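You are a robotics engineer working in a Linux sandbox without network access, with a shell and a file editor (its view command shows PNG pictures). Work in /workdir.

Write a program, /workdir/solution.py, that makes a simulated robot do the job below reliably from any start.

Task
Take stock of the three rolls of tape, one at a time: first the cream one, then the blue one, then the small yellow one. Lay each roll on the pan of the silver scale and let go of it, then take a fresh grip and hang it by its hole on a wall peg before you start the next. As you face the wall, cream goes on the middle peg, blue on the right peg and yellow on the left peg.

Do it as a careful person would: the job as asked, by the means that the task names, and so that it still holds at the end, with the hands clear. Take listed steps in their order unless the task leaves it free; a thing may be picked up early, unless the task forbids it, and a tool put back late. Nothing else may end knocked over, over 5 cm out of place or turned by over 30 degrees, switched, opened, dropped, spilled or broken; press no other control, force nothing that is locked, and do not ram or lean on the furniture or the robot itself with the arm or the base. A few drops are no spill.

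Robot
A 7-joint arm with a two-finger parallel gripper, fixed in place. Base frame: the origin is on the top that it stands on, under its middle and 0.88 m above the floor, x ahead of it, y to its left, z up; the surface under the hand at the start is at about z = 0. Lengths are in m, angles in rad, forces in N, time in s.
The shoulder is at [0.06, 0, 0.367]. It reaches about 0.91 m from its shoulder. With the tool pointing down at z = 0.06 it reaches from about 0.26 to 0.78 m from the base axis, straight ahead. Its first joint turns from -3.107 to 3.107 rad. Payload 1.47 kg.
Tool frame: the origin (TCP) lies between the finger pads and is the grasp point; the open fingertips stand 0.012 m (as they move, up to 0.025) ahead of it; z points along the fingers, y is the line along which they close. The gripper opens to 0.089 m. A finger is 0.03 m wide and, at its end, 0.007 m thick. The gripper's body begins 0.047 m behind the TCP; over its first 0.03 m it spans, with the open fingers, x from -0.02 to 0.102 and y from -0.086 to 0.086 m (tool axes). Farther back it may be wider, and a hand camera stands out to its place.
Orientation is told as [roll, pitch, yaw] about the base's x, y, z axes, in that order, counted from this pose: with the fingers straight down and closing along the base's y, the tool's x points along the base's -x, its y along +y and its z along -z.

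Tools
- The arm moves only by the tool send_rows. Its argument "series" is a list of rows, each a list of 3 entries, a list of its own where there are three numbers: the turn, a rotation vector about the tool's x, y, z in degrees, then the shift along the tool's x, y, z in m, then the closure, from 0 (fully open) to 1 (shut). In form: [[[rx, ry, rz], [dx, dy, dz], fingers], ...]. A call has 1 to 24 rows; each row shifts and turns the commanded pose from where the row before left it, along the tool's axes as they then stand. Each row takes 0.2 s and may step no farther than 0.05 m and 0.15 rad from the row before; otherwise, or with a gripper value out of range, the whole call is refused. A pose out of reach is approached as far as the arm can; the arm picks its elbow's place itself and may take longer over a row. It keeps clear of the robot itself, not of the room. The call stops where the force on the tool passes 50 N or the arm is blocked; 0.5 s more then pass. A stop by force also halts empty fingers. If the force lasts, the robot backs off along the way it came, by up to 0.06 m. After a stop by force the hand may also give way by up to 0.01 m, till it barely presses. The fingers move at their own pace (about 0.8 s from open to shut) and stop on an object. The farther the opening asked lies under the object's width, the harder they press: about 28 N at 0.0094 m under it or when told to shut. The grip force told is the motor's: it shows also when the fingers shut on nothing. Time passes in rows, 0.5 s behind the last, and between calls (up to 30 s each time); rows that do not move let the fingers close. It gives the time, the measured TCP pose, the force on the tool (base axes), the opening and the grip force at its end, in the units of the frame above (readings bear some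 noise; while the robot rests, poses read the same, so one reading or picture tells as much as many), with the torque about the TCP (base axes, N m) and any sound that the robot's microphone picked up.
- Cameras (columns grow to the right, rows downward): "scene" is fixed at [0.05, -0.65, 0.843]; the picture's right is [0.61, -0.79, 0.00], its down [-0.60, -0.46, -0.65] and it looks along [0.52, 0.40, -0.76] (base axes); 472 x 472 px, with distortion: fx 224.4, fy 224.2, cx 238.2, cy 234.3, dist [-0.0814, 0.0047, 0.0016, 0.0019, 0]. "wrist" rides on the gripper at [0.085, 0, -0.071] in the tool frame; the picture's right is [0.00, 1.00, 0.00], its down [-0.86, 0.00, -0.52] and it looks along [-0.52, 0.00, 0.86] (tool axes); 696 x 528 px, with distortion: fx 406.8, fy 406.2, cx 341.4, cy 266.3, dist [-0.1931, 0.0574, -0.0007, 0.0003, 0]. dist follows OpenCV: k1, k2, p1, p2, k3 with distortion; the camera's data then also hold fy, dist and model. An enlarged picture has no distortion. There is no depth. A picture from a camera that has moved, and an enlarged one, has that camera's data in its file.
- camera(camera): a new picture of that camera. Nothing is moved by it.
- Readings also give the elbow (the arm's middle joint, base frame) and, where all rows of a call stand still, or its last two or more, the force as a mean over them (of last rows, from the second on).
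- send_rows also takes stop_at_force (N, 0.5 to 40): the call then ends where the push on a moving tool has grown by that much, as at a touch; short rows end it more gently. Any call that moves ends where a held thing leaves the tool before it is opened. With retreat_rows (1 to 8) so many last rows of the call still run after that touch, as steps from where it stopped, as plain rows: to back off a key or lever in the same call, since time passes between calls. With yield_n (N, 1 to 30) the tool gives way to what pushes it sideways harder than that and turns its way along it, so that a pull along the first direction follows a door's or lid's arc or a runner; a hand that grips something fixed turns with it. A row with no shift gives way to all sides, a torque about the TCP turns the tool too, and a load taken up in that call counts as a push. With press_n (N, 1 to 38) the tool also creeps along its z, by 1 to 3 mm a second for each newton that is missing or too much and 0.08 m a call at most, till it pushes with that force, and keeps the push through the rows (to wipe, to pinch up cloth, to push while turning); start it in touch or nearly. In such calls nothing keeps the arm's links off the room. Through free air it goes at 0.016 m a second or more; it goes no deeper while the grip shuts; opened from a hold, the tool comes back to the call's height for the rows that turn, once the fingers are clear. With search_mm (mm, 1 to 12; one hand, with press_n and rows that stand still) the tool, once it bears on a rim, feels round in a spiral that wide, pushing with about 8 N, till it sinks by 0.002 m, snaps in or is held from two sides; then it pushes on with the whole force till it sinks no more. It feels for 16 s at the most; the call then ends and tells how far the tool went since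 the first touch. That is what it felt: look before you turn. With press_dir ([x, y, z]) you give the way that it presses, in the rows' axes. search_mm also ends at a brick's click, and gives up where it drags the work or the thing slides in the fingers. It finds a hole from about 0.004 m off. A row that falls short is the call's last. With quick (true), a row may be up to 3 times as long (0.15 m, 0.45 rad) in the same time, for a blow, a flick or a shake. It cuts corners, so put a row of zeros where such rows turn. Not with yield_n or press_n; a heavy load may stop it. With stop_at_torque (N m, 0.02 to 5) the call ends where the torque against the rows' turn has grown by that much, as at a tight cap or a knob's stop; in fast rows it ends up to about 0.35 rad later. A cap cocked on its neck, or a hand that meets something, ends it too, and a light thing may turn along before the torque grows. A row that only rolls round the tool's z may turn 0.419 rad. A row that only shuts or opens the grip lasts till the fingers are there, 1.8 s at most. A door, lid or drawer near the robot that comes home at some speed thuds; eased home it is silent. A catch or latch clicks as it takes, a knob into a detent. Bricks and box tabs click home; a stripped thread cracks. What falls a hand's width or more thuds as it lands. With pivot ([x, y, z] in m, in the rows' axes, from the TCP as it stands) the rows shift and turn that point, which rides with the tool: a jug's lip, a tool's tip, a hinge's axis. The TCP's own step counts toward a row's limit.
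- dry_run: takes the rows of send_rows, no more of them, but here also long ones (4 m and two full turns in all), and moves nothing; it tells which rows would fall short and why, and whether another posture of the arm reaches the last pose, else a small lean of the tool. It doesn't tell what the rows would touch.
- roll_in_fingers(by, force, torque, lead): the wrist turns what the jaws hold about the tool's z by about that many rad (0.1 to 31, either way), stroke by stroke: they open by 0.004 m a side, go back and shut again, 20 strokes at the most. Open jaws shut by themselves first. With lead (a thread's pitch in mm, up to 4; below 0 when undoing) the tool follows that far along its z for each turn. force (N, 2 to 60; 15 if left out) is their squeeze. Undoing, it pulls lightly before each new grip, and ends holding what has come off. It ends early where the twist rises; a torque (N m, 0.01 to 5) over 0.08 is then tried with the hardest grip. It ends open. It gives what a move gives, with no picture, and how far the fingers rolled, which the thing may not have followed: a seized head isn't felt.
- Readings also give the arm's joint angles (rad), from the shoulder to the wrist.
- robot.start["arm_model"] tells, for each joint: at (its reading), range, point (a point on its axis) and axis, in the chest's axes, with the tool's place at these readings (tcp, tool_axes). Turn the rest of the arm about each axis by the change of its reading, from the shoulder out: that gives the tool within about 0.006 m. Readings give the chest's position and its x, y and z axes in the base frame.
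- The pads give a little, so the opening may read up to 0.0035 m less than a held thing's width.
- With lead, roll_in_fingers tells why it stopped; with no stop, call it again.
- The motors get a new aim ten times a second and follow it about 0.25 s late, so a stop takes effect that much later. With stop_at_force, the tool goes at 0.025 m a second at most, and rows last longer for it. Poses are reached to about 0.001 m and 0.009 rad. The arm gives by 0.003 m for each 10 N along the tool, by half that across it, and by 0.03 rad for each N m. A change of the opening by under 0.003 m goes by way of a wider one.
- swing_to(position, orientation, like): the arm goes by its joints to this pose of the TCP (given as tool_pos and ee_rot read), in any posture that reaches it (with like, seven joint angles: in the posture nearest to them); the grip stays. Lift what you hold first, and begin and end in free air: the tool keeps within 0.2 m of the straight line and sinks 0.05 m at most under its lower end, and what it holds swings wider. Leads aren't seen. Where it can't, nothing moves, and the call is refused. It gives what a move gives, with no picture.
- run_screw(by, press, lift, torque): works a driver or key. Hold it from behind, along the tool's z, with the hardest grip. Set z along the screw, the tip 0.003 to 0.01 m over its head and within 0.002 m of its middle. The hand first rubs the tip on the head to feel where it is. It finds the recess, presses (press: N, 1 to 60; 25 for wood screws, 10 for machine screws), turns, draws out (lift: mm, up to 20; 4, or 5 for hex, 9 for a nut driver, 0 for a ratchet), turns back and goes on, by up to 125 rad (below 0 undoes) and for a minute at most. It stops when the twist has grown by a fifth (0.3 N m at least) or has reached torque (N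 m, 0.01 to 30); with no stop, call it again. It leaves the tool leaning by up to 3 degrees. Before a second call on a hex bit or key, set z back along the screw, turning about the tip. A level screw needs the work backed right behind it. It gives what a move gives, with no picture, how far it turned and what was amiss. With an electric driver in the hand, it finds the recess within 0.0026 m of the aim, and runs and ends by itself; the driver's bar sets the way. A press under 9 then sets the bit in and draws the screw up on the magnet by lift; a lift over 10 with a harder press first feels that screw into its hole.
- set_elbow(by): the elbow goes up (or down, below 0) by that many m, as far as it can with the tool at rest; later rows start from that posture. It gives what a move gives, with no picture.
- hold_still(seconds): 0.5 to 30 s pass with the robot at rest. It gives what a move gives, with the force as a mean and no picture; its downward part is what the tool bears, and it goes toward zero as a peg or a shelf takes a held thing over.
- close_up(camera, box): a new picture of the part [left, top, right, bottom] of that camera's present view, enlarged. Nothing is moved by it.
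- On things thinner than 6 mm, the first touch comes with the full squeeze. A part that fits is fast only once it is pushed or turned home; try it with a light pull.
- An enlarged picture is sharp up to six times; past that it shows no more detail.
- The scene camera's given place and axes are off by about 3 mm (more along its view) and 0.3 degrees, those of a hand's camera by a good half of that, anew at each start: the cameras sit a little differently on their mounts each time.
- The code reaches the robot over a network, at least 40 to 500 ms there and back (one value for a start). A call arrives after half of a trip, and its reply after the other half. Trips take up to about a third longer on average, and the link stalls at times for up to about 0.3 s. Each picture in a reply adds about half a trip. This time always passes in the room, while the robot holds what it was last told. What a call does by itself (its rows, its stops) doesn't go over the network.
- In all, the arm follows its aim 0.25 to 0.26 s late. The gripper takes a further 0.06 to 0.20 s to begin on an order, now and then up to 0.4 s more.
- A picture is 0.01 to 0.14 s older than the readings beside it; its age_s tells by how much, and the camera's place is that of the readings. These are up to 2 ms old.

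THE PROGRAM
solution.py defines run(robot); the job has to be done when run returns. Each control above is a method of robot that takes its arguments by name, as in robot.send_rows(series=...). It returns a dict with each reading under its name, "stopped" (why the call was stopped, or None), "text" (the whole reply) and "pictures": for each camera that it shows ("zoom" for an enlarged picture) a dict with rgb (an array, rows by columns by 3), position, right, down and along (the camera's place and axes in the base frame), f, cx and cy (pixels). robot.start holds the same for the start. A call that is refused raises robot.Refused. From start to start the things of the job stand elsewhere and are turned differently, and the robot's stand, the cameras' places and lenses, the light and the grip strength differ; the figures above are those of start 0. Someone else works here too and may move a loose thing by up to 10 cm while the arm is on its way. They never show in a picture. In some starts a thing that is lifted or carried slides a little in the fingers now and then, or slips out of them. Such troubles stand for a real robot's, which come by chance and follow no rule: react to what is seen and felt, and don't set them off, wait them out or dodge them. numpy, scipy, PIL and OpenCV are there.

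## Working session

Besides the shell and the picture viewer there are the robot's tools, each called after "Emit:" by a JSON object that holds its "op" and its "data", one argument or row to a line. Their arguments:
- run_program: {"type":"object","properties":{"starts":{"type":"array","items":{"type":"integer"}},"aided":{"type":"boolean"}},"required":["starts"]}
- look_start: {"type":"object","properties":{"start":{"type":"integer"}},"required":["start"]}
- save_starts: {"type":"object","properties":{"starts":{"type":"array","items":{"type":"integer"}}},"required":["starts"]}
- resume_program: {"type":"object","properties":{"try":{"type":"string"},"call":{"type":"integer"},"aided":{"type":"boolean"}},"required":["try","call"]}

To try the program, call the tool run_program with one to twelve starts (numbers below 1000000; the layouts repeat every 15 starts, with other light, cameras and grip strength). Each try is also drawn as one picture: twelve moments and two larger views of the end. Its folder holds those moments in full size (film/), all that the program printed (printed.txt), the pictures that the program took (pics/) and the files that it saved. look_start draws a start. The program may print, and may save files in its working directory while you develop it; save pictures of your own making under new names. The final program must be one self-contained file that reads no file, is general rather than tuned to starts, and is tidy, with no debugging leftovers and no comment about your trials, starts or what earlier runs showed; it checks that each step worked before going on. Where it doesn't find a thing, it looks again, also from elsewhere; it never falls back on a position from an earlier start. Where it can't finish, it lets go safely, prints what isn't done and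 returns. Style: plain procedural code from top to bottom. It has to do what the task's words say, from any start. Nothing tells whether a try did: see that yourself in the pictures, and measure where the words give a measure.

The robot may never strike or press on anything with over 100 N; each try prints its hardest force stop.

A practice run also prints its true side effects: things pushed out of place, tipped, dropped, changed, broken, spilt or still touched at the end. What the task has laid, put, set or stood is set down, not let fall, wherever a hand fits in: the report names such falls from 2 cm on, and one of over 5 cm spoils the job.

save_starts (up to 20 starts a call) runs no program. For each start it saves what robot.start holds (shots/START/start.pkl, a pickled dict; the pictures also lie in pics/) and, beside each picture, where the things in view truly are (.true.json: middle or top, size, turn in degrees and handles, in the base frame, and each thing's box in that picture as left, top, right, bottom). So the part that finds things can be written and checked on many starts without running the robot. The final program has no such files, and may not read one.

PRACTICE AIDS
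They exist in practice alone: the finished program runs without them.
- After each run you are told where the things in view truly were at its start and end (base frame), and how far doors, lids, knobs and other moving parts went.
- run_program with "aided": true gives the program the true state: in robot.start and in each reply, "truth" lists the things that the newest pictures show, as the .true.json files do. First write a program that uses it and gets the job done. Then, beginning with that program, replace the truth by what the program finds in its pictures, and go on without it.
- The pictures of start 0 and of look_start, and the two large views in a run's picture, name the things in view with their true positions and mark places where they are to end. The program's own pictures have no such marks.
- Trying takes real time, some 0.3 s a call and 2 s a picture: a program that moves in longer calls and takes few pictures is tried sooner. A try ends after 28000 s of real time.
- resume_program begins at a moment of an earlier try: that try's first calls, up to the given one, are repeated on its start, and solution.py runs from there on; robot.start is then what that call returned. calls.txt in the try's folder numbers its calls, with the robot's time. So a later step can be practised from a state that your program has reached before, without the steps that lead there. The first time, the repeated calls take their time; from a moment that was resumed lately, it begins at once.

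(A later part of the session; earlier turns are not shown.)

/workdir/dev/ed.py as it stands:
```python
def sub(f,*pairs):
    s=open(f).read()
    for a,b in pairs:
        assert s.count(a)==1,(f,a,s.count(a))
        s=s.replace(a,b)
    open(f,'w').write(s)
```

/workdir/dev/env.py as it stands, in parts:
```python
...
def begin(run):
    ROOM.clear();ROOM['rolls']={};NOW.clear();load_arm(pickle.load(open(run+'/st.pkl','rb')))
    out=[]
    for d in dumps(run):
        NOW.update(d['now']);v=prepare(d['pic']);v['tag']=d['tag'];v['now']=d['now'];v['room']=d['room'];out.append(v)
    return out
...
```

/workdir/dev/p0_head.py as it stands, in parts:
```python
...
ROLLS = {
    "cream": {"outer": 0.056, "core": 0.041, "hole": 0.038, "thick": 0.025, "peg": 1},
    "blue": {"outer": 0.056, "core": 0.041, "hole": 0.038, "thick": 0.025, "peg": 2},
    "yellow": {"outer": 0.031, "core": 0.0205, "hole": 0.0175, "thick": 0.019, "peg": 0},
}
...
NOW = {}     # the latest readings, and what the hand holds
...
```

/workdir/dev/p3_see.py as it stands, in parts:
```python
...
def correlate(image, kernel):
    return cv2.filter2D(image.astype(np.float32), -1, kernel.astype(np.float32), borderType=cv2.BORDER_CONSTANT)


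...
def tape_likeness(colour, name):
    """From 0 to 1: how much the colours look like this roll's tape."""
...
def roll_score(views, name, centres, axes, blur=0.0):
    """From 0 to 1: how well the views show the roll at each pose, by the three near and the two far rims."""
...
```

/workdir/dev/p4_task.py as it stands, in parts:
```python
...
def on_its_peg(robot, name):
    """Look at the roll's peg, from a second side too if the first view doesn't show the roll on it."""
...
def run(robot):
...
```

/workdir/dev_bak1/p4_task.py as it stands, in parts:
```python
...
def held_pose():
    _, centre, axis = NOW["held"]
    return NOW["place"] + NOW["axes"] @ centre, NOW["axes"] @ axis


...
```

```bash
cd /workdir/dev; cat p3_see.py
```

```text
# ---------------------------------------------------------------- fitting shapes to pictures

def best_fit(score, spread, rounds=12, count=250):
    """The offsets from zero that maximise score(offsets, blur), by ever narrower random search; and their score."""
    middle, spread = np.zeros(len(spread)), np.array(spread, float)
    cloud = np.diag(spread)
    for i in range(rounds):
        trials = middle + RANDOM.normal(size=(count, len(spread))) @ cloud
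        trials[0] = middle
        best = trials[np.argsort(-score(trials, max(0.0, 1 - 2 * i / rounds)))[:count // 10]]
        cloud = np.linalg.cholesky(np.cov(np.vstack([best, middle]).T) + np.diag((0.01 * spread) ** 2 + 1e-14)).T * 1.1
        middle = best[:8].mean(0)
    return middle, score(middle[None], 0.0)[0]


def correlate(image, kernel):
    return cv2.filter2D(image.astype(np.float32), -1, kernel.astype(np.float32), borderType=cv2.BORDER_CONSTANT)


# ---------------------------------------------------------------- the pegs

def peg_samples():
    """Points along a peg from its foot, and the peg's direction at each."""
    root, bend, tip = peg_points(np.zeros(3))
    points = np.vstack([np.linspace(root, bend, 12)[1:], np.linspace(bend, tip, 7)[1:-1]])
    return points, np.array([unit(bend - root)] * 11 + [unit(tip - bend)] * 5)


def dark_line(view, points, across):
    """How much darker each point is than both its neighbours across, and whether all three are in view."""
    middle, left, right = (sample(view["layers"], project(view, points + side * across)) for side in (0, -1, 1))
    seen = np.minimum(left[..., 3], right[..., 3]) > 0.99
    return np.clip(np.minimum(left[..., 0], right[..., 0]) - middle[..., 0], -0.02, 0.08) * seen, seen


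def peg_feet(rows):
    """The three feet of each row of pegs, which is given as (right, out, height, spacing)."""
    right, out, height, spacing = np.moveaxis(np.asarray(rows)[..., None, None], -3, 0)
    return at_wall(right + spacing * np.array([[-1], [0], [1]]), out, height)


def peg_plainness(views, rows, blur=0.0, part=slice(None)):
    """How plainly each of the three pegs of each row shows in the views."""
    points, directions = (array[part] for array in peg_samples())
    points = peg_feet(rows)[:, :, None] + points
    darkness, count = 0, 0
    for view in views:
        across = unit(np.cross(directions, points[0] - view["position"])) * (0.0045 + 0.003 * blur)
        dark, seen = dark_line(view, points, across)
        darkness, count = darkness + dark.sum(2), count + seen.sum(2)
    return darkness / np.maximum(count, 2 * len(directions))


def fit_pegs(views, row):
    """The row of pegs refined on the views, or None unless all three show; the raised tips fix its depth."""
    row = row + best_fit(lambda shifts, blur: peg_plainness(views, row + shifts, blur).sum(1), [0.003] * 4)[0]
    slid = row + np.arange(-0.03, 0.03, 0.001)[:, None] * [0, 1, 0, 0]
    row = slid[np.argmax(peg_plainness(views, slid, part=slice(11, None)).sum(1))]
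    row = row + best_fit(lambda shifts, blur: peg_plainness(views, row + shifts).sum(1), [0.0012] * 4, rounds=6)[0]
    dbg("pegs", row.round(4), peg_plainness(views, [row]).round(3))  # DBG
    plainness = peg_plainness(views, [row])
    return row if plainness.min() > 0.012 and plainness.mean() > 0.025 else None


def find_pegs(views):
    """Search the wall for three evenly spaced pegs in a level row."""
    cell = 0.0025
    rights, heights, gaps = np.arange(-1.0, 1.0, cell), np.arange(0.25, 0.6, cell), range(48, 130)
    grid = at_wall(rights[None, :, None], RAIL_DEPTH, heights[:, None, None])
    darkness, count = 0, 0
    points = peg_samples()[0][:11:2]
    for view in views:
        for point in points:
            dark, seen = dark_line(view, grid + point, 0.007 * ROOM["right"])
            darkness, count = darkness + dark, count + seen
    plain = np.sqrt(np.maximum(ndimage.gaussian_filter(darkness / np.maximum(count, 2 * len(points)), 0.8), 0))
    scores = np.array([plain * np.roll(plain, gap, 1) * np.roll(plain, -gap, 1) for gap in gaps])
    k, i, j = np.unravel_index(np.argmax(scores), scores.shape)
    return fit_pegs(views, np.array([rights[j], RAIL_DEPTH, heights[i], gaps[k] * cell]))


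# ---------------------------------------------------------------- the rolls

def tape_likeness(colour, name):
    """From 0 to 1: how much the colours look like this roll's tape."""
    light, warm, tint = np.moveaxis(colour, -1, 0)
    if name == "blue":
        return np.clip((-warm - 0.15) / 0.15, 0, 1) * (tint < 0.15)
    if name == "yellow":
        return np.clip((warm - 0.15) / 0.10, 0, 1) * np.clip((tint - 0.035) / 0.03, 0, 1) * (tint < 0.5 * warm)
    return np.clip((0.20 - warm) / 0.10, 0, 1) * (warm > -0.08) * (np.abs(tint) < 0.08) * (light > 4.2)


def roll_score(views, name, centres, axes, blur=0.0):
    """From 0 to 1: how well the views show the roll at each pose, by the three near and the two far rims."""
    size = ROLLS[name]
    band = (size["outer"] + size["core"]) / 2
    radii = np.array([size["outer"], size["core"], size["hole"], size["outer"], size["hole"], band, size["outer"]])
    heights = np.array([0.5, 0.5, 0.5, -0.5, -0.5, 0.5, 0.0]) * size["thick"]
    first = unit(np.cross(axes, frame_along(axes[0])[:, 0]))
    angles = np.arange(48)[:, None] * np.pi / 24
    spokes = first[:, None] * np.cos(angles) + np.cross(axes, first)[:, None] * np.sin(angles)
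    total, count, coloured, samples = 0, 0, 0, 0
    for view in views:
        towards = view["position"] - centres
        over, aside = (axes * towards).sum(1, keepdims=True), (spokes * towards[:, None]).sum(2)
        normals = axes * np.sign(over)
        pixels = project(view, centres[:, None, None] + heights[:, None, None] * normals[:, None, None]
                         + radii[:, None, None] * spokes[:, None])
        tangents = np.roll(pixels[:, :5], 1, 2) - np.roll(pixels[:, :5], -1, 2)
        reach = np.float32(0.8 + (0.0005 + 0.002 * blur) * view["f"] / np.linalg.norm(towards[0]))
        across = tangents[..., ::-1] * np.float32([reach, -reach]) / (np.linalg.norm(tangents, axis=-1, keepdims=True) + 1e-6)
        one, other = (sample(view["layers"], pixels[:, :5] + side * across) for side in (-1, 1))
        seen = np.minimum(one[..., 3], other[..., 3]) > 0.99
        seen[:, :3] &= np.abs(over[..., None]) > size["thick"] / 2
        seen[:, 3] &= aside > size["outer"]
        seen[:, 4] &= hole_shows(size, towards, np.abs(over), aside)
        change = (one - other)[..., :3] * np.float32([1, 1.5, 1.5])
        step = np.sqrt(np.maximum((change * np.roll(change, 1, 2)).sum(3), 0))
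        total, count = total + (step / (step + 0.12) * seen).sum((1, 2)), count + seen.sum((1, 2))
        tape = sample(view["layers"], pixels[:, 5:])
        shown = (tape[..., 3] > 0.99) & seen[:, [0, 3]]
        coloured, samples = coloured + (tape_likeness(tape[..., :3], name) * shown).sum((1, 2)), samples + shown.sum((1, 2))
    return total / np.maximum(count, 120) * np.minimum(0.3 + 2.5 * coloured / np.maximum(samples, 1), 1)


def hole_shows(size, towards, over, aside):
    """Which points of the hole's far rim can be seen through the hole, from so far over and aside of its centre."""
    share = size["thick"] / (over + size["thick"] / 2)
    lateral = (towards ** 2).sum(1, keepdims=True) - over ** 2
    return ((1 - share) * size["hole"]) ** 2 + 2 * share * (1 - share) * size["hole"] * aside + share ** 2 * lateral < size["hole"] ** 2


def fit_roll(views, name, centre, axis, shifts, tilts=()):
    """Refine a roll's pose; shifts and tilts are the directions in which it is uncertain, by their lengths."""
    shifts, tilts = np.array(shifts), np.array(tilts).reshape(-1, 3)

    def poses(offsets):
        turns = Rotation.from_rotvec(offsets[:, len(shifts):] @ tilts)
        return centre + offsets[:, :len(shifts)] @ shifts, turns.apply(np.array(axis))

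    def score(trials, blur):
        return roll_score(views, name, *poses(trials), blur) - 0.003 * (trials ** 2).sum(1)

    offsets, best = best_fit(score, np.ones(len(shifts) + len(tilts)), rounds=10 + 2 * len(tilts), count=100 + 50 * len(tilts))
    centres, axes = poses(offsets[None])
    return centres[0], axes[0], best


def flat_roll_spots(view, name, floor, middle, half):
    """The likeliest centres, within a square, of this roll if it lies flat on a floor of that height."""
    size, cell = ROLLS[name], 0.002
    grid = plane_points(np.r_[middle[:2], floor + size["thick"]], half + size["outer"], cell)
    pixels = project(view, grid)
    colour = sample(view["colour"], pixels)
    free = ndimage.binary_erosion(sample(view["free"], pixels) > 0.99, iterations=2)
    slope_y, slope_x = np.gradient(cv2.GaussianBlur(colour, (0, 0), 0.7) * [1, 1.5, 1.5], axis=(0, 1))
    weight = free / ((slope_x ** 2 + slope_y ** 2).sum(2) + 0.02 ** 2)
    spot = plane_points(np.zeros(3), size["outer"] + 0.004, cell)
    radius, angle = np.hypot(spot[..., 0], spot[..., 1]), np.arctan2(spot[..., 1], spot[..., 0])
    rims = sum(np.exp(-((radius - r) / 0.0018) ** 2) / r for r in (size["outer"], (size["core"] + size["hole"]) / 2))
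    face = (radius > size["core"] + 0.002) & (radius < size["outer"] - 0.002)
    roundness = (correlate((slope_x ** 2 - slope_y ** 2).sum(2) * weight, rims * np.cos(2 * angle))
                 + correlate((2 * slope_x * slope_y).sum(2) * weight, rims * np.sin(2 * angle))) / rims.sum()
    score = roundness * correlate(tape_likeness(colour, name) * free, face / face.sum())
    peaks = np.argwhere((score == ndimage.maximum_filter(score, 15)) & (score > 0.08))
    return [grid[tuple(peak)] - size["thick"] / 2 * UP for peak in sorted(peaks, key=lambda peak: -score[tuple(peak)])[:2]]


def find_flat_roll(views, name, middle, half):
    """Centre, axis and score of the roll where it lies flat, on the bench or on the scale; or None."""
    fits = []
    for view in views:
        for floor in (0.0, SCALE_TOP):
            for spot in flat_roll_spots(view, name, floor, middle, half):
                if floor == floor_at(spot) and all(np.linalg.norm(spot - fit[0]) > 0.006 for fit in fits):
                    fits.append(fit_roll(views, name, spot, UP, 0.005 * np.eye(3)[:2]))
    return max(fits, key=lambda fit: fit[2], default=None)


# ---------------------------------------------------------------- the scale

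def floor_at(point):
    if "scale" not in ROOM:
        return 0.0
    middle, axes = ROOM["scale"]
    return SCALE_TOP if (np.abs((point - middle) @ axes)[:2] < SCALE_HALF).all() else 0.0


def roll_solid(name, centre, axis, extra):
    size = ROLLS[name]
    return np.vstack([circle(centre + side * size["thick"] / 2 * axis, axis, size["outer"] + extra, 24) for side in (-1, 1)])


def steel_layers(view):
    """Per pixel: +1 for bare grey, -1 for wood or paint, 0 where a roll or the robot hides the view; and the mask."""
    hiding = [roll_solid(name, *pose, 0.003) for name, pose in view["rolls"].items()]
    free = view["free"] * ~outline_mask(view, hiding)
    light, warm, tint = np.moveaxis(view["colour"], -1, 0)
    grey = np.minimum((0.07 - warm) / 0.07, np.minimum(warm + 0.28, 0.09 - np.abs(tint)) / 0.03)
    return np.dstack([np.clip(grey, -1, 1) * free, free]).astype(np.float32)


def fit_scale(views, middle, angle, spread):
    """The scale's middle and the angle of its length, refined on its outline; and the outline's contrast (up to 2)."""
    steps = np.linspace(-0.75, 0.75, 14)
    normals = np.repeat([[1, 0], [-1, 0], [0, 1], [0, -1]], len(steps), axis=0)
    outline = (normals + np.tile(steps, 4)[:, None] * np.abs(normals[:, ::-1])) * SCALE_HALF
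    layers = [steel_layers(view) for view in views]

    def score(trials, blur):
        turns = Rotation.from_rotvec((angle + trials[:, 2:]) * UP).as_matrix()[:, :, :2]
        total, count = 0, 0
        for view, layer in zip(views, layers):
            for reach in (0.003 + 0.006 * blur, 0.009 + 0.012 * blur):
                inside, outside = (sample(layer, project(view, middle + trials[:, None] * [1, 1, 0] + (
                    outline + side * reach * normals) @ turns.transpose(0, 2, 1))) for side in (-1, 1))
                seen = np.minimum(inside[..., 1], outside[..., 1]) > 0.99
                total, count = total + ((inside[..., 0] - outside[..., 0]) * seen).sum(1), count + seen.sum(1)
        return total / np.maximum(count, len(outline))

    offsets, contrast = best_fit(score, [spread, spread, 6 * spread])
    return middle + offsets * [1, 1, 0], angle + offsets[2], contrast


def find_scale(views, middle, half):
    """The middle of the scale's top within a square, the angle of its length, and its contrast."""
    cell = 0.005
    grid = plane_points(np.r_[middle[:2], SCALE_TOP], half + 0.15, cell)
    summed = sum(sample(steel_layers(view), project(view, grid)) for view in views)
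    grey = summed[..., 0] / np.maximum(summed[..., 1], 1)
    if "wall" in ROOM:
        grey *= grid @ ROOM["out"] > ROOM["wall"]
    spot, scores = plane_points(np.zeros(3), 0.16, cell), []
    angles = np.radians(np.arange(0, 180, 5))
    for angle in angles:
        edge = box_distance((spot @ turn(UP, angle))[..., :2], SCALE_HALF)
        inside, around = edge < -0.003, (edge > 0.003) & (edge < 0.02)
        scores.append(correlate(grey, inside / inside.sum() - around / around.sum()))
    k, row, column = np.unravel_index(np.argmax(scores), np.shape(scores))
    return fit_scale(views, grid[row, column], angles[k], 0.005)


def display_marks(views, middle, angle):
    """How much dark print the end of the scale in this direction shows, or None if it is hidden."""
    along, across = np.meshgrid(np.arange(0.070, 0.102, 0.001), np.arange(-0.072, 0.072, 0.001))
    strip = middle + along[..., None] * level(angle) + across[..., None] * level(angle + np.pi / 2)
    marks = []
    for view in views:
        pixels = project(view, strip)
        light, seen = sample(view["colour"], pixels)[..., 0], sample(steel_layers(view), pixels)[..., 1] > 0.99
        if seen.mean() > 0.9:
            light = np.where(seen, light, np.median(light))
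            marks.append(np.clip(ndimage.grey_closing(light, 23) - light - 0.05, 0, 0.3)[seen].mean())
    return max(marks, default=None)


def update_scale(views, middle, half):
    """Look for the scale within a square and note it, with its first axis towards the display."""
    middle, angle, contrast = find_scale(views, middle, half)
    marks = [display_marks(views, middle, angle + end) for end in (0, np.pi)]
    dbg("scale", middle.round(4), round(np.degrees(angle), 1), round(contrast, 2), marks)  # DBG
    if contrast < 0.8:
        return False
    if "scale" in ROOM and abs(ROOM["scale"][1][:, 0] @ level(angle)) > 0.7:
        reverse = ROOM["scale"][1][:, 0] @ level(angle) < 0
    elif marks != [None, None]:
        reverse = np.argmax([0.02 if mark is None else mark for mark in marks])
    else:
        return False
    ROOM["scale"] = (middle, turn(UP, angle + np.pi * reverse))
    return True


def scale_in_place(views):
    """Whether the views show the scale's outline where it was noted, and not clearly better anywhere near."""
    middle, axes = ROOM["scale"]
    noted, nearby = (fit_scale(views, middle, np.arctan2(axes[1, 0], axes[0, 0]), spread)[2] for spread in (0.002, 0.02))
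    dbg("scale there? %.2f %.2f" % (noted, nearby))  # DBG
    return noted > max(0.45, nearby - 0.3)


def pan_middle():
    middle, axes = ROOM["scale"]
    return middle - PAN_OFFSET * axes[:, 0]


def note_roll(views, name, fit, least_score):
    """Note the roll's fitted pose if the fit is good enough; says whether it was."""
    dbg("roll", name, fit and (fit[0].round(4), fit[1].round(2), round(float(fit[2]), 2)))  # DBG
    if fit is None or fit[2] < least_score:
        return False
    for rolls in [ROOM["rolls"]] + [view["rolls"] for view in views]:
        rolls[name] = fit[:2]
    return True


# ---------------------------------------------------------------- everything else on the bench

def update_clutter(views):
    """Carve the space over the bench: all is taken as solid until a view shows a known surface through it."""
    cell, corner = 0.01, np.array([-0.95, -0.95, 0.015])
    if "solid" not in ROOM:
        ROOM["solid"] = np.ones((191, 191, round(CLUTTER_HEIGHT / cell) - 1), bool)
        ROOM["wood"] = np.zeros((191, 191), np.uint8)
    ground = corner * [1, 1, 0] + cell * np.stack(np.meshgrid(range(191), range(191), 0, indexing="ij"), -1)[:, :, 0]
    for view in views:
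        light, warm, tint = np.moveaxis(view["colour"], -1, 0)
        wood = is_wood(view["colour"]) & (view["free"] > 0)
        known = [roll_solid(name, *pose, 0.005) for name, pose in view["rolls"].items() if pose[0][2] < 0.04]
        if "scale" in ROOM:
            middle, axes = ROOM["scale"]
            known.append(box_points(middle - SCALE_TOP / 2 * UP, axes, np.r_[SCALE_HALF + 0.006, SCALE_TOP / 2]))
        floor = np.full(wood.shape, 1.0, np.float32)
        floor[(tint > 0.2) & (np.abs(warm) < 0.35) | (tint < -0.15) & (warm > 0.4)] = BIN_HEIGHT
        floor[ndimage.binary_closing(wood | outline_mask(view, known), iterations=2)] = 0
        cells = np.argwhere(ROOM["solid"])
        points = corner + cell * cells
        seen = sample(np.dstack([floor, view["free"]]), project(view, points))
        ROOM["solid"][tuple(cells[(seen[:, 1] > 0.99) & (seen[:, 0] < points[:, 2])].T)] = False
        ROOM["wood"] |= ndimage.binary_opening(sample(wood.astype(np.float32), project(view, ground)) > 0.9, iterations=2)
    bench = cv2.fillConvexPoly(np.zeros_like(ROOM["wood"]), cv2.convexHull(cv2.findNonZero(ROOM["wood"])), 1) > 0
    bench = ndimage.binary_erosion(bench, iterations=3) & (box_distance((ground - PLATE_MIDDLE)[..., :2], PLATE_HALF[:2]) > 0.01)
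    solid = ROOM["solid"] & (bench & (ground @ ROOM["out"] > ROOM["wall"] + 0.03))[..., None]
    solid = np.logical_and.accumulate(ndimage.binary_closing(solid, np.ones((1, 1, 3))) | solid, axis=2)
    ROOM["clutter"] = (corner, cell, (ndimage.distance_transform_edt(~solid) - 0.5) * cell)
```

```bash
cd /workdir/dev; head -c 29000 p4_task.py
```

```text
# ---------------------------------------------------------------- looking round

def look_round(robot, bearings):
    """Views of the bench from near the robot's own foot, where no wall can be."""
    foot = ARM["points"][0] * [1, 1, 0]
    views = [look_at(robot, foot + 0.40 * level(bearing),
                     [foot + out * level(bearing) + up * UP for out, up in ((0.28, 0.62), (0.24, 0.66), (0.32, 0.58))])
             for bearing in bearings]
    return [view for view in views if view]


def look_down(robot, spot, sides, height):
    """Views of a spot on the bench from above, shifted sideways along the wall."""
    outward = unit((spot - ARM["points"][0]) * [1, 1, 0])
    reach = (spot - ARM["points"][0]) @ outward
    above = spot + outward * (np.clip(reach, 0.30, 0.62) - reach) + height * UP
    above = above + ROOM["out"] * max(0.0, 0.17 - (above @ ROOM["out"] - ROOM["wall"]))
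    views = [look_at(robot, spot, [above + side * ROOM["right"] + up * UP + out * ROOM["out"]
                                   for up, out in ((0.0, 0.0), (0.08, 0.06), (0.22, 0.10))]) for side in sides]
    return [view for view in views if view]


def look_at_wall(robot, right, aim, eyes):
    """A view, in a list, of a place at the pegs' height; eyes are (out from the wall, height)."""
    view = look_at(robot, at_wall(aim, 0.05, 0.42), [at_wall(right, *eye) for eye in eyes])
    return [view] if view else []


def survey_bench(robot):
    """Find the wall, the scale and the rolls, turning farther round as long as something is missing."""
    views = [prepare(robot.start["pictures"]["wrist"])]
    ahead = np.arctan2(*(NOW["place"] - ARM["points"][0])[1::-1])
    away = 1 if ahead > 0 else -1
    for bearings in ([0.5, -0.4, -1.3], [-2.2, 1.4], [0.0, -0.9, -1.8]):
        views += look_round(robot, ahead + away * np.array(bearings))
        find_wall(views)
        update_scale(views, np.zeros(3), 0.8)
        for name in ROLLS:
            if name not in ROOM["rolls"]:
                note_roll(views, name, find_flat_roll(views, name, np.zeros(3), 0.85), FAIR_FIT)
        if "wall" in ROOM and "scale" in ROOM and len(ROOM["rolls"]) == len(ROLLS):
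            break
    if "wall" not in ROOM or "scale" not in ROOM:
        return False
    update_clutter(views)
    return True


def survey_pegs(robot):
    """Find the pegs from afar, beginning over the scale, then measure them from close by."""
    views, row = [], None
    for shifts in ([-0.12, 0.12], [0.35, -0.35], [0.0, 0.55, -0.55]):
        for right in ROOM["scale"][0] @ ROOM["right"] + np.array(shifts):
            views += look_at_wall(robot, right, right, ((0.35, 0.68), (0.30, 0.63), (0.26, 0.62), (0.40, 0.73)))
        row = find_pegs(views) if len(views) > 1 else None
        if row is not None:
            break
    else:
        return False
    ROOM["pegs"] = list(peg_feet(row))
    for eye, aim in ((1.4, 0.8), (0.4, 0.6), (-0.4, -0.6), (-1.4, -0.8)):
        views += look_at_wall(robot, row[0] + eye * row[3], row[0] + aim * row[3],
                              ((0.26, 0.59), (0.22, 0.58), (0.30, 0.63), (0.26, 0.48), (0.35, 0.68)))
    row = fit_pegs(views, row)
    if row is None:
        return False
    ROOM["pegs"] = list(peg_feet(row))
    update_clutter(views)
    return True


def in_view(views, point):
    return any(sample(view["free"], project(view, point[None]))[0] > 0 for view in views)


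def locate_scale(robot):
    """Measure the scale anew from above, from more sides if need be."""
    views = []
    for sides, height in (((-0.1, 0.1), 0.45), ((0.22, -0.22), 0.55)):
        views += look_down(robot, ROOM["scale"][0], sides, height)
        if views and update_scale(views, ROOM["scale"][0], 0.13):
            return True
    return False


def measure_roll(robot, name, spot):
    """Look at a spot from two sides and note how the roll lies there, and what has moved beside it."""
    views = look_down(robot, spot * [1, 1, 0], (-0.08, 0.08), 0.32)
    if len(views) < 2:
        return False
    if in_view(views, ROOM["scale"][0]) and not scale_in_place(views):
        locate_scale(robot)
    fit = find_flat_roll(views, name, spot, 0.14)
    if fit is not None:
        leaning = fit_roll(views, name, *fit[:2], 0.005 * np.eye(3), 0.12 * np.eye(3)[:2])
        dbg("flat %.2f leaning %.2f" % (fit[2], leaning[2]), (leaning[0] - fit[0]).round(4), leaning[1].round(2))  # DBG
        fit = leaning if leaning[2] > fit[2] + 0.04 and leaning[1] @ UP < np.cos(0.09) else fit
    if not note_roll(views, name, fit, FAIR_FIT):
        return False
    for other, (centre, _) in list(ROOM["rolls"].items()):
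        if other != name and centre[2] < 0.1 and in_view(views, centre):
            note_roll(views, other, find_flat_roll(views, other, centre, 0.13), GOOD_FIT)
    update_clutter(views)
    return True


def locate_roll(robot, name):
    """Look at the roll where it was last seen; failing that, search the bench for it."""
    if name in ROOM["rolls"] and measure_roll(robot, name, ROOM["rolls"][name][0]):
        return True
    ROOM["rolls"].pop(name, None)
    middle = ROOM["pegs"][1] @ ROOM["right"]
    for right, out in ((0.0, 0.3), (0.25, 0.25), (-0.3, 0.25), (0.2, 0.5), (-0.2, 0.5)):
        spot = at_wall(middle + right, out, 0.0)
        views = look_down(robot, spot, (-0.1, 0.1), 0.5)
        fit = find_flat_roll(views, name, spot, 0.35)
        dbg("search", name, fit)  # DBG
        if fit is not None and fit[2] > POOR_FIT and measure_roll(robot, name, fit[0]):
            return True
    return False


# ---------------------------------------------------------------- planning grips and releases

def try_steps(steps, joints, index):
    """Take postures through the steps of the candidates they belong to; a cost for each, infinite if it fails.

    A step gives all candidates' tool places and axes, the opening, what is held and what that may touch.
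    """
    costs = np.full(len(index), np.inf)
    left, room, strain = np.arange(len(index)), np.full(len(index), np.inf), np.zeros(len(index))
    for places, axes, opening, held, touching in steps:
        if len(left):
            joints, reached = solve_joints(places[index[left]], axes[index[left]], joints, rounds=12)
            room = np.minimum(room, clearance(joints, opening, held, touching))
            strain = np.maximum(strain, awkwardness(joints))
            keep = reached & (room > LEAST_ROOM)
            left, joints, room, strain = left[keep], joints[keep], room[keep], strain[keep]
    costs[left] = strain + 70 * np.maximum(0.028 - room, 0)
    return costs


def rank_moves(steps, costs, **extras):
    """The best candidates as moves, best first: each with its cost, first posture, steps, places and axes."""
    joints, index = postures(*steps[0][:2])
    total = np.asarray(costs)[index] + distance_to_go(joints) + try_steps(steps, joints, index)
    order = np.argsort(total)[:np.isfinite(total).sum()]
    order = order[np.sort(np.unique(index[order], return_index=True)[1])][:8]
    return [dict(extras, cost=total[k], joints=joints[k], places=np.array([step[0][i] for step in steps]), axes=steps[0][1][i],
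                 steps=[(places[[i]], axes[[i]], *rest) for places, axes, *rest in steps]) for k, i in zip(order, index[order])]


def open_width(name):
    return min(grip_width(name) + 0.024, WIDE_OPEN)


def grip_styles(name):
    """Ways to hold a roll: (lean of the fingers about their closing line, its centre and axis in the tool frame)."""
    size, width = ROLLS[name], grip_width(name)
    offset = size["outer"] - width / 2
    styles = []
    for lean in np.radians([0, -15, 15, -30, 30, -45]):
        axis = turn([0, 1, 0], lean) @ -UP
        pad = (fingertip(width) - 0.008) * UP
        depth = 0.004 + 0.015 * abs(np.sin(lean)) + 0.008 * np.cos(lean) - size["thick"] / 2
        styles += [(lean, pad - depth * axis + [0, side, 0], axis) for side in sorted({-offset, offset})]
    return styles


def holding_poses(centre, axis, roll_axis, count):
    """Tool axes and TCP offsets that give a held roll this axis in the room, for so many spins about it."""
    axes = np.array([frame_along(roll_axis) @ turn(UP, 2 * np.pi * i / count) @ frame_along(axis).T for i in range(count)])
    return axes, -axes @ centre


def hanging_moves(held, tilts, swivels, spins):
    """Ranked ways to thread the held roll on its peg: in front, at the hook, threaded, resting, free, withdrawn."""
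    name, centre, axis = held
    size, peg = ROLLS[name], ("peg", ROLLS[name]["peg"])
    _, bend, tip = peg_points(ROOM["pegs"][size["peg"]])
    places, axes, costs = [], [], []
    for tilt, swivel, depth in itertools.product(np.radians(tilts), np.radians(swivels), (0.038, 0.024)):
        facing = turn(UP, swivel) @ (np.cos(tilt) * ROOM["out"] + np.sin(tilt) * UP)
        hook, threaded = (bend + tip) / 2, bend - depth * ROOM["out"] + 0.002 * UP
        drop = size["hole"] * np.cos(tilt) - PEG_RADIUS - size["thick"] / 2 * abs(np.sin(tilt))
        resting = threaded - (0.002 + drop) * UP
        way = np.array([hook + 0.055 * facing, hook, threaded, resting, resting + 0.04 * facing, resting + 0.10 * facing])
        turns, offsets = holding_poses(centre, axis, facing, spins)
        places.append(way[:, None] + offsets)
        axes.append(turns)
        costs += [1.3 * abs(tilt) + 2.0 * abs(swivel) - 20 * depth] * spins
    places, axes = np.concatenate(places, 1), np.concatenate(axes)
    shut, opened = grip_width(name), open_width(name)
    loads = [(shut, held, ()), (shut, None, ()), (shut, held, (peg,))] + [(opened, None, ())] * 3
    return rank_moves([(place, axes, *load) for place, load in zip(places, loads)], costs)


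def gripping_moves(name, to_hang, variety):
    """Ranked grips on a roll (over it, halfway, at it), fit for hanging it if need be; variety shuffles the ranks."""
    place, facing = ROOM["rolls"][name]
    touching = ("bench", "low things", name) + (("scale",) if floor_at(place) else ())
    pads, moves = hand_balls(open_width(name))[1], []
    for lean, centre, axis in grip_styles(name):
        cost = 1.2 * abs(lean)
        if to_hang:
            hangs = hanging_moves((name, centre, axis), [0, 15], [0], 12)
            cost += hangs[0]["cost"] if hangs else 12
        axes, offsets = holding_poses(centre, axis, facing, 24)
        lowest = (place + offsets) @ UP + (axes[:, 2] @ pads[:, :3].T - pads[:, 3]).min(1)
        costs = cost + 600 * np.maximum(0.002 - lowest, 0) + RANDOM.uniform(0, variety, len(axes))
        steps = [(place + offsets + rise * facing, axes, open_width(name), None, touching)
                 for rise in (HOVER, HOVER / 2, 0)]
        moves += rank_moves(steps, costs, held=(name, centre, axis))
    return sorted(moves, key=lambda move: move["cost"])


def laying_moves(spots, costs):
    """Ranked ways to lay the held roll flat on one of these spots: over it, on it, released."""
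    name, centre, axis = NOW["held"]
    axes, offsets = holding_poses(centre, axis, UP, 24)
    places = (spots[:, None] + ROLLS[name]["thick"] / 2 * UP + offsets).reshape(-1, 3)
    axes, touching = np.tile(axes, (len(spots), 1, 1)), ("bench", "low things") + (("scale",) if floor_at(spots[0]) else ())
    steps = [(places + rise * UP, axes, grip_width(name), NOW["held"], touching) for rise in (HOVER, 0)]
    return rank_moves(steps + [(places, axes, open_width(name), None, touching)], np.repeat(costs, 24))


def can_finish(robot, move):
    """Whether the arm, as it stands, has the room and the reach for the move's steps."""
    if not np.isfinite(try_steps(move["steps"], NOW["joints"][None], np.zeros(1, int))[0]):
        dbg("no room after all")  # DBG
        return False
    text = robot.dry_run(series=rows_through(move["places"], [move["axes"]] * len(move["places"])))["text"]
    dbg("dry run:", text) if "every row" not in text else None  # DBG
    return "every row is in reach" in text


def begin_move(robot, moves):
    """Go to the start of the best of these moves that the arm can carry out, and return it."""
    for move in moves[:8]:
        if travel(robot, move["joints"]) and can_finish(robot, move):
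            dbg("move", [m is move for m in moves].index(True), "of", len(moves), "cost %.2f" % move["cost"], NOW["joints"].round(2).tolist(), "room %.3f" % clearance(NOW["joints"], NOW["opening"], NOW["held"])[0])  # DBG
            return move
    dbg("no move of", len(moves)) if not load_lost() else None  # DBG
    return None


# ---------------------------------------------------------------- handling a roll

def check_load(robot):
    """Measure how the roll now sits in the fingers; returns the view, or None if it isn't seen in them."""
    name = NOW["held"][0]
    view = snapshot(robot)
    close = [dict(view, layers=np.dstack([view["colour"], free_of(view, finger_solids())]))]
    x, y, z = NOW["axes"].T
    fits = [fit_roll(close, name, *held_pose(), [0.004 * x, 0.0015 * y, 0.004 * z], [0.02 * x, 0.07 * y])]
    while len(fits) < 6 and max(fit[2] for fit in fits) < GOOD_FIT:
        fits.append(fit_roll(close, name, *held_pose(), [0.009 * x, 0.002 * y, 0.009 * z], [0.04 * x, 0.25 * y]))
    centre, axis, score = max(fits, key=lambda fit: fit[2])
    dbg("load", name, "%.2f" % score, len(fits), "shift", (1000 * ((centre - NOW["place"]) @ NOW["axes"] - NOW["held"][1])).round(1), "axis", (axis @ NOW["axes"]).round(3), NOW["held"][2].round(3), NOW["opening"])  # DBG
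    if score < POOR_FIT:
        note(robot.hold_still(seconds=0.5))
        return None
    NOW["held"] = (name, (centre - NOW["place"]) @ NOW["axes"], axis @ NOW["axes"])
    view["rolls"][name] = (centre, axis)
    return view


def lower_to_touch(robot, place, axes):
    """Lower the held roll to where it should come to rest, slowly at the end; True once it is borne."""
    if move_straight(robot, place + 0.007 * UP, axes, guard=4):
        move_straight(robot, place - 0.009 * UP, axes, step=0.0008, guard=2)
    dbg("lowered", (1000 * (NOW["place"] - place)).round(1), NOW["force"], NOW["stopped"] and NOW["stopped"][:40])  # DBG
    return bool(NOW["stopped"]) and not load_lost() and NOW["place"][2] < place[2] + 0.010


def let_go(robot):
    """Open the fingers, and note the roll where they left it."""
    name = NOW["held"][0]
    ROOM["rolls"][name] = held_pose()
    NOW["held"] = None
    set_fingers(robot, open_width(name))


def pick_up(robot, name, to_hang, variety):
    """Grip the roll, looking at it again from just above and once more in the fingers, and lift it."""
    set_fingers(robot, open_width(name))
    planned, facing = ROOM["rolls"][name]
    move = begin_move(robot, gripping_moves(name, to_hang, variety))
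    if move is None:
        return False
    views = [snapshot(robot)]
    if not note_roll(views, name, fit_roll(views, name, planned, facing, 0.003 * np.eye(3)[:2]), POOR_FIT):
        return False
    shift = ROOM["rolls"][name][0] - planned
    over, _, place = move["places"] + shift
    dbg("grip", name, place.round(3), move["held"][1].round(3), move["held"][2].round(2), "shift", shift.round(4))  # DBG
    if np.linalg.norm(shift) > 0.008:
        return False
    if move_straight(robot, over, move["axes"]) and move_straight(robot, place, move["axes"], guard=5):
        set_fingers(robot, grip_width(name) - 0.016)
        NOW["held"] = move["held"]
        if abs(NOW["opening"] - grip_width(name)) < 0.007 and check_load(robot) and np.linalg.norm(NOW["held"][1] - move["held"][1]) < 0.009:
            del ROOM["rolls"][name]
            move_straight(robot, over + 0.02 * UP, move["axes"])
            return not load_lost()
        dbg("BAD GRIP", NOW["opening"])  # DBG
        let_go(robot)
    move_straight(robot, over, move["axes"])
    return False


def lay_down(robot, move):
    """From the start of a laying move, lower the roll till it is borne, let go and draw back."""
    place = move["places"][1] + move["axes"] @ (move["steps"][1][3][1] - NOW["held"][1])
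    borne = move_straight(robot, place + HOVER * UP, move["axes"]) and lower_to_touch(robot, place, move["axes"])
    if borne:
        let_go(robot)
    if not load_lost():
        move_straight(robot, place + (HOVER + 0.02) * UP, move["axes"])
    return borne


def lay_on_pan(robot, name):
    """Lay the held roll on the pan, let go, draw back and wait; True if it is then seen lying there."""
    shifts = 0.6 * (PAN_HALF - ROLLS[name]["outer"]) * np.array([np.zeros(3)] + [level(i * np.pi / 3) for i in range(6)])
    for _ in range(5):
        planned = NOW["held"][2]
        move = begin_move(robot, laying_moves(pan_middle() + shifts, [0.0] + [0.8] * 6))
        view = move and check_load(robot)
        if not view:
            return False
        if not scale_in_place([view]):
            noted = pan_middle()
            if not locate_scale(robot):
                return False
            if np.linalg.norm(pan_middle() - noted) > 0.006 or not begin_move(robot, [move]):
                continue
        if NOW["held"][2] @ planned > np.cos(0.05):
            break
    else:
        return False
    if not lay_down(robot, move):
        return False
    note(robot.hold_still(seconds=2))
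    views = [snapshot(robot)]
    fit = fit_roll(views, name, pan_middle() * UP + ROLLS[name]["thick"] / 2 * UP + ROOM["rolls"][name][0] * [1, 1, 0], UP, 0.004 * np.eye(3)[:2])
    if not note_roll(views, name, fit, POOR_FIT) and not measure_roll(robot, name, pan_middle()):
        return False
    if not scale_in_place(views) and not locate_scale(robot):
        return False
    centre, axis = ROOM["rolls"][name]
    return axis @ UP > 0.99 and np.abs((centre - pan_middle()) @ ROOM["scale"][1])[:2].max() < PAN_HALF + 0.005 - ROLLS[name]["outer"]


def put_aside(robot):
    """Lay a roll that can't be taken further on a free part of the bench."""
    spots = at_wall(ROOM["pegs"][1] @ ROOM["right"] + RANDOM.uniform(-0.25, 0.25, (300, 1)), RANDOM.uniform(0.15, 0.55, (300, 1)), 0.0)
    room = np.min([distance for key, distance in obstacle_distances(spots + 0.015 * UP).items()
                   if key not in ("bench", "low things")], axis=0)
    room = np.minimum(room, np.linalg.norm(spots[:, :2] - PLATE_MIDDLE[:2], axis=1) - 0.22)
    costs = np.linalg.norm(spots - pan_middle(), axis=1) - 10 * np.minimum(room, 0.11)
    best = np.argsort(costs)[:8]
    move = begin_move(robot, laying_moves(spots[best], costs[best]))
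    dbg("PUT ASIDE", move and move["places"][1].round(3))  # DBG
    if move:
        check_load(robot)
        if not load_lost():
            lay_down(robot, move)


def seen_hanging(views, name):
    """Whether the views show the roll hanging with its peg through the hole; notes its pose if so."""
    size = ROLLS[name]
    root, bend, _ = peg_points(ROOM["pegs"][size["peg"]])
    guesses = [bend - depth * ROOM["out"] - (size["hole"] - PEG_RADIUS) * UP for depth in (0.015, 0.035, 0.06)]
    shifts, tilts = [0.003 * ROOM["right"], 0.008 * ROOM["out"], 0.003 * UP], [0.06 * ROOM["right"], 0.15 * UP]
    fit = max((fit_roll(views, name, guess, ROOM["out"], shifts, tilts) for guess in guesses), key=lambda fit: fit[2])
    right, out, up = (fit[0] - root) @ np.column_stack([ROOM["right"], ROOM["out"], UP])
    dbg("hanging", name, "%.2f" % fit[2], np.round([right, out, up], 4), fit[1].round(2))  # DBG
    return np.hypot(right, up) < size["hole"] + 0.004 and 0 < out < PEG_LINE[2, 0] and note_roll(views, name, fit, POOR_FIT)


def on_its_peg(robot, name):
    """Look at the roll's peg, from a second side too if the first view doesn't show the roll on it."""
    foot = ROOM["pegs"][ROLLS[name]["peg"]]
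    for side in (-0.06, 0.06):
        view = look_at(robot, foot + 0.05 * ROOM["out"] - 0.03 * UP,
                       [foot + side * ROOM["right"] + out * ROOM["out"] + up * UP for out, up in ((0.27, 0.06), (0.25, 0.14), (0.32, 0.2))])
        if view and seen_hanging([view], name):
            return True
    return False


def hang_up(robot, name):
    """Thread the held roll on its peg, lower it till the peg bears it, let go; True if it is then seen hanging."""
    for _ in range(5):
        _, planned_centre, planned_axis = NOW["held"]
        move = begin_move(robot, hanging_moves(NOW["held"], [0, 12, 24], [-12, 0, 12], 16))
        if move is None or check_load(robot) is None:
            return False
        shift = move["axes"] @ (planned_centre - NOW["held"][1])
        if np.linalg.norm(shift) < 0.006 and NOW["held"][2] @ planned_axis > np.cos(0.08):
            break
    else:
        return False
    front, hook, threaded, resting, _, withdrawn = move["places"] + shift
    axes = move["axes"]
    dbg("hang", name, "axis", held_pose()[1].round(2), "tool x", axes[:, 0].round(2), "z", axes[:, 2].round(2))  # DBG
    way_back = [front]
    for place in (front, hook, threaded):
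        if not move_straight(robot, place, axes, guard=5) or load_lost():
            break
        way_back.append(place)
    borne = len(way_back) == 4 and lower_to_touch(robot, resting, axes)
    if not borne and not load_lost():
        dbg("HANG ABORTED", len(way_back))  # DBG
        for place in reversed(way_back):
            if not move_straight(robot, place, axes, guard=10):
                break
        if not load_lost():
            return False
    let_go(robot)
    move_straight(robot, NOW["place"] + withdrawn - resting, axes, guard=6)
    return seen_hanging([snapshot(robot)], name) or on_its_peg(robot, name)


def free_the_hand(robot):
    """After a step that failed, lay aside what is still held, or note where it slipped out; True if the hand is empty."""
    for _ in range(3):
        if NOW["held"] and not load_lost():
            put_aside(robot)
    if load_lost():
        name = NOW["held"][0]
        dbg("SLIPPED", name, held_pose()[0].round(3))  # DBG
        let_go(robot)
        ROOM["rolls"][name] = (ROOM["rolls"][name][0] * [1, 1, 0] + ROLLS[name]["thick"] / 2 * UP, UP)
    return not NOW["held"]


def take_stock(robot, name):
    """Weigh and hang one roll, taking it up again after any mishap; returns what is left undone, if anything."""
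    weighed = just_laid = False
    for attempt in range(14):
        DBG["tag"] = name; dbg("==", name, "weighed" if weighed else "")  # DBG
        if not just_laid and not locate_roll(robot, name):
            return "was not found"
        dbg_room("room_%s_%d" % (name, weighed))  # DBG
        just_laid = False
        if pick_up(robot, name, to_hang=weighed, variety=0.4 * (attempt - weighed)):
            if not weighed:
                weighed = just_laid = lay_on_pan(robot, name)
            elif hang_up(robot, name):
                return None
        if not free_the_hand(robot):
            return "could not be set down and is still in the hand"
    return "is weighed but not on its peg" if weighed else "is neither weighed nor hung"


def run(robot):
    load_arm(robot.start)
    note(robot.start)
    NOW.update(held=None, closure=0.0)
    ROOM.clear()
    ROOM.update(rolls={})
    dbg_start(robot.start); DBG["tag"] = "survey"  # DBG
    if not survey_bench(robot) or not survey_pegs(robot):
        print("Not done: no roll is weighed or hung, as the wall, the scale or the pegs were not found.")
        return
    for done, name in enumerate(ROLLS):
        trouble = take_stock(robot, name)
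        if trouble:
            print(f"Not done: the {name} roll {trouble}. Not begun: {', '.join(list(ROLLS)[done + 1:]) or 'none'}.")
            return
    DBG["tag"] = "end"  # DBG
    set_fingers(robot, WIDE_OPEN)
    for name in reversed(ROLLS):
        if not on_its_peg(robot, name):
            print(f"Not done: the {name} roll is not seen on its peg.")
```

```bash
cd /workdir/dev; cat t17.py; echo ------; cat t18.py; echo ------; cat env.py; echo -----; cat dbg.py; echo ----; cat inj.py; cat build_inj.sh; cat rep.py; ls /workdir; ls /workdir/tries 2>/dev/null | head -30
```

```text
from env import *
from multiprocessing import Pool
def job(run):
    V=begin(run);out=[]
    for i,v in enumerate(V):
        R=dict(v['room']['rolls']) if i>3 else dict(V[4]['room']['rolls'])
        NOW.update(v['now'])
        if NOW['held']: R[NOW['held'][0]]=held_pose()
        for name,(c,a) in R.items():
            size=ROLLS[name]
            if roll_score([v],name,c[None],a[None])[0]<0.4: continue
            n=a*np.sign(a@(v['position']-c))
            P=circle(c+n*size['thick']/2,a,(size['outer']+size['core'])/2,48)
            S=circle(c,a,size['outer'],48);S=S[((S-c)*(v['position']-S)).sum(1)>0.002]
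            f=sample(v['layers'],project(v,P));f=f[f[:,3]>.99]
            s=sample(v['layers'],project(v,S)) if len(S) else np.zeros((0,4));s=s[s[:,3]>.99]
            if len(f)<15: continue
            out.append((run[8:],i+1,name,f[:,:3],s[:,:3],[float(roll_score([v],o,c[None],a[None])[0]) for o in ('cream','blue')],np.linalg.norm(v['position']-c)))
    return out
runs=sorted(glob.glob('../runs/011_*')+glob.glob('../runs/012_*'))
D=sum(Pool(2).map(job,runs),[]);pickle.dump(D,open('/tmp/col.pkl','wb'))
------
from env import *
D=pickle.load(open('/tmp/col.pkl','rb'))
q=[0,1,5,25,50,75,95,99,100]
for name in ROLLS:
    E=[d for d in D if d[2]==name];print(name,len(E))
    for k,n in enumerate(('light','warm','tint')): print('  face',n,np.percentile([np.median(d[3][:,k]) for d in E],q).round(2))
    print('  side warm',np.percentile([np.median(d[4][:,1]) for d in E if len(d[4])>4],q).round(2))
    for o in ROLLS: print('  like',o,np.percentile([tape_likeness(np.vstack([d[3],d[4]]),o).mean() for d in E],q).round(2))
    if name!='yellow': print('  score as other',np.percentile([d[5][name=='cream'] for d in E],q).round(2))
------
from u import start,truth,sheet,dumps,loadpic
import pickle,glob,os,time
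exec(''.join(open(f).read() for f in ['p0_head.py','dbg.py','p1_core.py','p2_pic.py','p3_see.py','p4_task.py'] if os.path.exists(f)))
np.set_printoptions(precision=4,suppress=True,linewidth=160)
def begin(run):
    ROOM.clear();ROOM['rolls']={};NOW.clear();load_arm(pickle.load(open(run+'/st.pkl','rb')))
    out=[]
    for d in dumps(run):
        NOW.update(d['now']);v=prepare(d['pic']);v['tag']=d['tag'];v['now']=d['now'];v['room']=d['room'];out.append(v)
    return out
def gridlines(im,step,col=(0,255,0)):
    im=im.copy();c=im.shape[0]//2
    for k in range(c%step,im.shape[0],step):
        im[k,::3]=col if k!=c else (255,0,0);im[::3,k]=col if k!=c else (255,0,0)
    return im
-----
DBG = {"n": 0, "tag": "", "all": True, "keys": {'stopped', 'text', 't', 'tool_pos', 'ee_rot', 'wrist_force', 'moment', 'grip_width', 'grip_force', 'joint angles', 'elbow', "joints allow a turn about the tool's z of", 'chest position', 'chest axes', 'pictures', 'truth', 'arm_model'}}
def dbg_save(picture):
    import pickle
    DBG["n"] += 1
    p = dict(picture); p["jpg"] = cv2.imencode(".png", p.pop("rgb"))[1]
    pickle.dump({"pic": p, "now": dict(NOW), "tag": DBG["tag"], "room": {k: v for k, v in ROOM.items() if k not in ("clutter", "solid", "wood")}}, open("v%03d.pkl" % DBG["n"], "wb"))
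    dbg(" pic", DBG["n"])
def dbg(*a):
    with open("log.txt", "a") as f:
        print(*a, file=f)
def dbg_start(st):
    import pickle
    pickle.dump({k: v for k, v in st.items() if k != 'pictures'}, open('st.pkl', 'wb'))
    dbg_save(st["pictures"]["wrist"])
def dbg_room(name):
    import pickle, gzip
    pickle.dump((ROOM, NOW), gzip.open(name + '.pkl.gz', 'wb', 1))
----


# ---- practice only: leave each roll in an awkward place once, then let the normal program recover
_pick_up, _done = pick_up, set()
def _truth(robot):
    r = robot.camera(camera="scene")
    dbg("TRUTH", [(t["name"], t.get("centre"), {k: v for k, v in t.items() if k in ("tilt", "tilted", "size")}) for t in (r.get("truth") or {}).get("things", []) if "tape" in t["name"]] if isinstance(r.get("truth"), dict) else [(t["name"], t.get("centre")) for t in r.get("truth", []) if "tape" in t["name"]])
def pick_up(robot, name, to_hang, variety):
    ok = _pick_up(robot, name, to_hang, variety)
    if not ok or (name, to_hang) in _done:
        return ok
    _done.add((name, to_hang))
    if MODE == "edge" and not to_hang:
        middle, axes = ROOM["scale"]
        side = -np.sign(axes[:, 1] @ ROOM["out"])
        for k in (0.15, 0.3):
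            spots = np.array([middle + s * axes[:, 1] * (SCALE_HALF[1] + k * ROLLS[name]["outer"]) - 0.02 * axes[:, 0] for s in (-side, side)] + [middle - axes[:, 0] * (SCALE_HALF[0] + k * ROLLS[name]["outer"])]) + 0.02 * UP
            spots = np.array([p for p in spots if p @ ROOM["out"] - ROOM["wall"] < 0.53])
            move = begin_move(robot, laying_moves(spots, RANDOM.random(len(spots))))
            if move:
                move_straight(robot, move["places"][1], move["axes"], guard=4)
                let_go(robot); dbg("INJECT edge", name, ROOM["rolls"][name][0])
                move_straight(robot, move["places"][0], move["axes"]); _truth(robot)
                return False
        return ok
    if MODE == "edge" and to_hang:
        begin_move(robot, hanging_moves(NOW["held"], [0, 12, 24], [-12, 0, 12], 16)); dbg("INJECT aside")
        return False
    if MODE == "peg" and to_hang:
        move = begin_move(robot, hanging_moves(NOW["held"], [0, 12, 24], [-12, 0, 12], 16))
        if move:
            front, hook = move["places"][:2]
            move_straight(robot, hook + unit(front - hook) * (ROLLS[name]["thick"] / 2 + 0.005), move["axes"], guard=5)
            let_go(robot); note(robot.hold_still(seconds=2)); dbg("INJECT peg", name, ROOM["rolls"][name][0]); _truth(robot)
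            move_straight(robot, front + unit(front - hook) * 0.04, move["axes"], guard=5)
            return False
    return ok
_take_stock = take_stock
def take_stock(robot, name):
    trouble = _take_stock(robot, name)
    if trouble:
        print("practice:", name, trouble)
        ROOM["rolls"].pop(name, None)
cd /workdir/dev; (cat p0_head.py dbg.py p1_core.py p2_pic.py p3_see.py p4_task.py inj.py; echo "MODE='$1'") > ../solution.py; python3 -m py_compile ../solution.py
import sys,glob,re,numpy as np
for d in sorted(glob.glob('/workdir/runs/%s_*'%sys.argv[1])):
    L=open(d+'/log.txt').read().split('\n');t=[l for l in L if l.startswith('  t ')][-1].split()[1]
    low=[l for l in L if l.startswith('lowered')]
    z=[re.search(r'\[(.*?)\]',l)[1].split()[2] for l in low]
    ev=[l[:int(sys.argv[2]) if len(sys.argv)>2 else 34].strip() for l in L if re.match('refused|off plan|no way|no move|no room|BAD|SLIPPED|PUT|HANG|search|dry',l)]
    ev=[e[:7] if e.startswith('refused') else e for e in ev]
    cam=[l[13:] for l in L if l.startswith('camera error')][0]
    sc=[float(m[1]) for l in L for m in [re.match(r'(?:roll cream .*\), |hanging cream |load cream )([0-9.]+)',l)] if m]
    fs=[l for l in L if l.startswith('  t ') and 'stopped in' in l and 'force' in l]
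    print(d[14:],t,cam,'low',' '.join(z),'| picks',sum(l.startswith('==') for l in L),'touch',len(fs),'scale',sum(l.startswith('scale [') for l in L),'cream>=%.2f'%min(sc),'|',ev,open(d+'/printed.txt').read().strip())
__pycache__
dev
dev_bak1
dev_bak2
pics
runs
shots
solution.py
start0
```

```bash
cd /workdir/dev; cat > /tmp/e1.py <<'E'
from ed import sub
sub('p3_see.py',
('''    """From 0 to 1: how much the colours look like this roll's tape."""
    light, warm, tint = np.moveaxis(colour, -1, 0)
    if name == "blue":
        return np.clip((-warm - 0.15) / 0.15, 0, 1) * (tint < 0.15)
    if name == "yellow":
        return np.clip((warm - 0.15) / 0.10, 0, 1) * np.clip((tint - 0.035) / 0.03, 0, 1) * (tint < 0.5 * warm)
    return np.clip((0.20 - warm) / 0.10, 0, 1) * (warm > -0.08) * (np.abs(tint) < 0.08) * (light > 4.2)
''','''    """Up to 1: how much the colours look like this roll's tape. Blue speaks against cream, which has the same shape."""
    light, warm, tint = np.moveaxis(colour, -1, 0)
    blue = np.clip((-warm - 0.15) / 0.15, 0, 1) * (tint < 0.15)
    if name == "blue":
        return blue
    if name == "yellow":
        return np.clip((warm - 0.15) / 0.10, 0, 1) * np.clip((tint - 0.035) / 0.03, 0, 1) * (tint < 0.5 * warm)
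    return np.clip((0.20 - warm) / 0.10, 0, 1) * (warm > -0.08) * (np.abs(tint) < 0.08) * (light > 4.2) - blue
'''),
('np.minimum(0.3 + 2.5 * coloured / np.maximum(samples, 1), 1)','np.clip(0.2 + 3 * coloured / np.maximum(samples, 1), 0, 1)'),
('score = roundness * correlate(tape_likeness(colour, name) * free, face / face.sum())','score = roundness * np.maximum(correlate(tape_likeness(colour, name) * free, face / face.sum()), 0)'))
sub('p4_task.py',
('''            return "was not found"
''','''            return None if weighed and on_its_peg(robot, name) else "was not found"
'''))
E
cp /tmp/e1.py e1_tmp.py; python3 e1_tmp.py; rm e1_tmp.py; cat > t19.py <<'E'
from env import *
from multiprocessing import Pool
def job(run):
    V=begin(run);out=[]
    for i,v in enumerate(V):
        R=dict(v['room']['rolls']) if i>3 else dict(V[4]['room']['rolls'])
        NOW.update(v['now'])
        if NOW['held']: R[NOW['held'][0]]=held_pose()
        for name,(c,a) in R.items():
            s={o:float(roll_score([v],o,c[None],a[None])[0]) for o in ROLLS}
            out.append((run[8:],i+1,name,s))
    return out
runs=sorted(glob.glob('../runs/011_*')+glob.glob('../runs/012_*'))
D=sum(Pool(2).map(job,runs),[])
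old={(d[0],d[1],d[2]):d[5] for d in pickle.load(open('/tmp/col.pkl','rb'))}
q=[0,1,5,25,50,75,95,99,100]
for name in ROLLS:
    E=[d for d in D if d[2]==name and d[:3] in old]
    for o in ROLLS: print(name,'as',o,np.percentile([d[3][o] for d in E],q).round(2))
    if name!='yellow': print(' drop',np.percentile([old[d[:3]][name=='blue']-d[3][name] for d in E],q).round(2))
E
time python3 t19.py
```

```text
cream as cream [0.4  0.41 0.41 0.46 0.53 0.61 0.65 0.67 0.69]
cream as blue [0.08 0.08 0.08 0.09 0.11 0.12 0.13 0.13 0.14]
cream as yellow [0.01 0.02 0.02 0.04 0.05 0.06 0.09 0.17 0.21]
 drop [0. 0. 0. 0. 0. 0. 0. 0. 0.]
blue as cream [0. 0. 0. 0. 0. 0. 0. 0. 0.]
blue as blue [0.42 0.43 0.47 0.59 0.69 0.77 0.81 0.82 0.85]
blue as yellow [0.01 0.02 0.03 0.04 0.06 0.06 0.08 0.11 0.18]
 drop [0. 0. 0. 0. 0. 0. 0. 0. 0.]
yellow as cream [0.03 0.04 0.06 0.12 0.16 0.2  0.29 0.35 0.42]
yellow as blue [0.01 0.01 0.02 0.03 0.04 0.05 0.06 0.1  0.16]
yellow as yellow [0.4  0.41 0.48 0.59 0.68 0.73 0.8  0.83 0.84]
real	0m15.377s
user	0m24.356s
sys	0m3.554s
```

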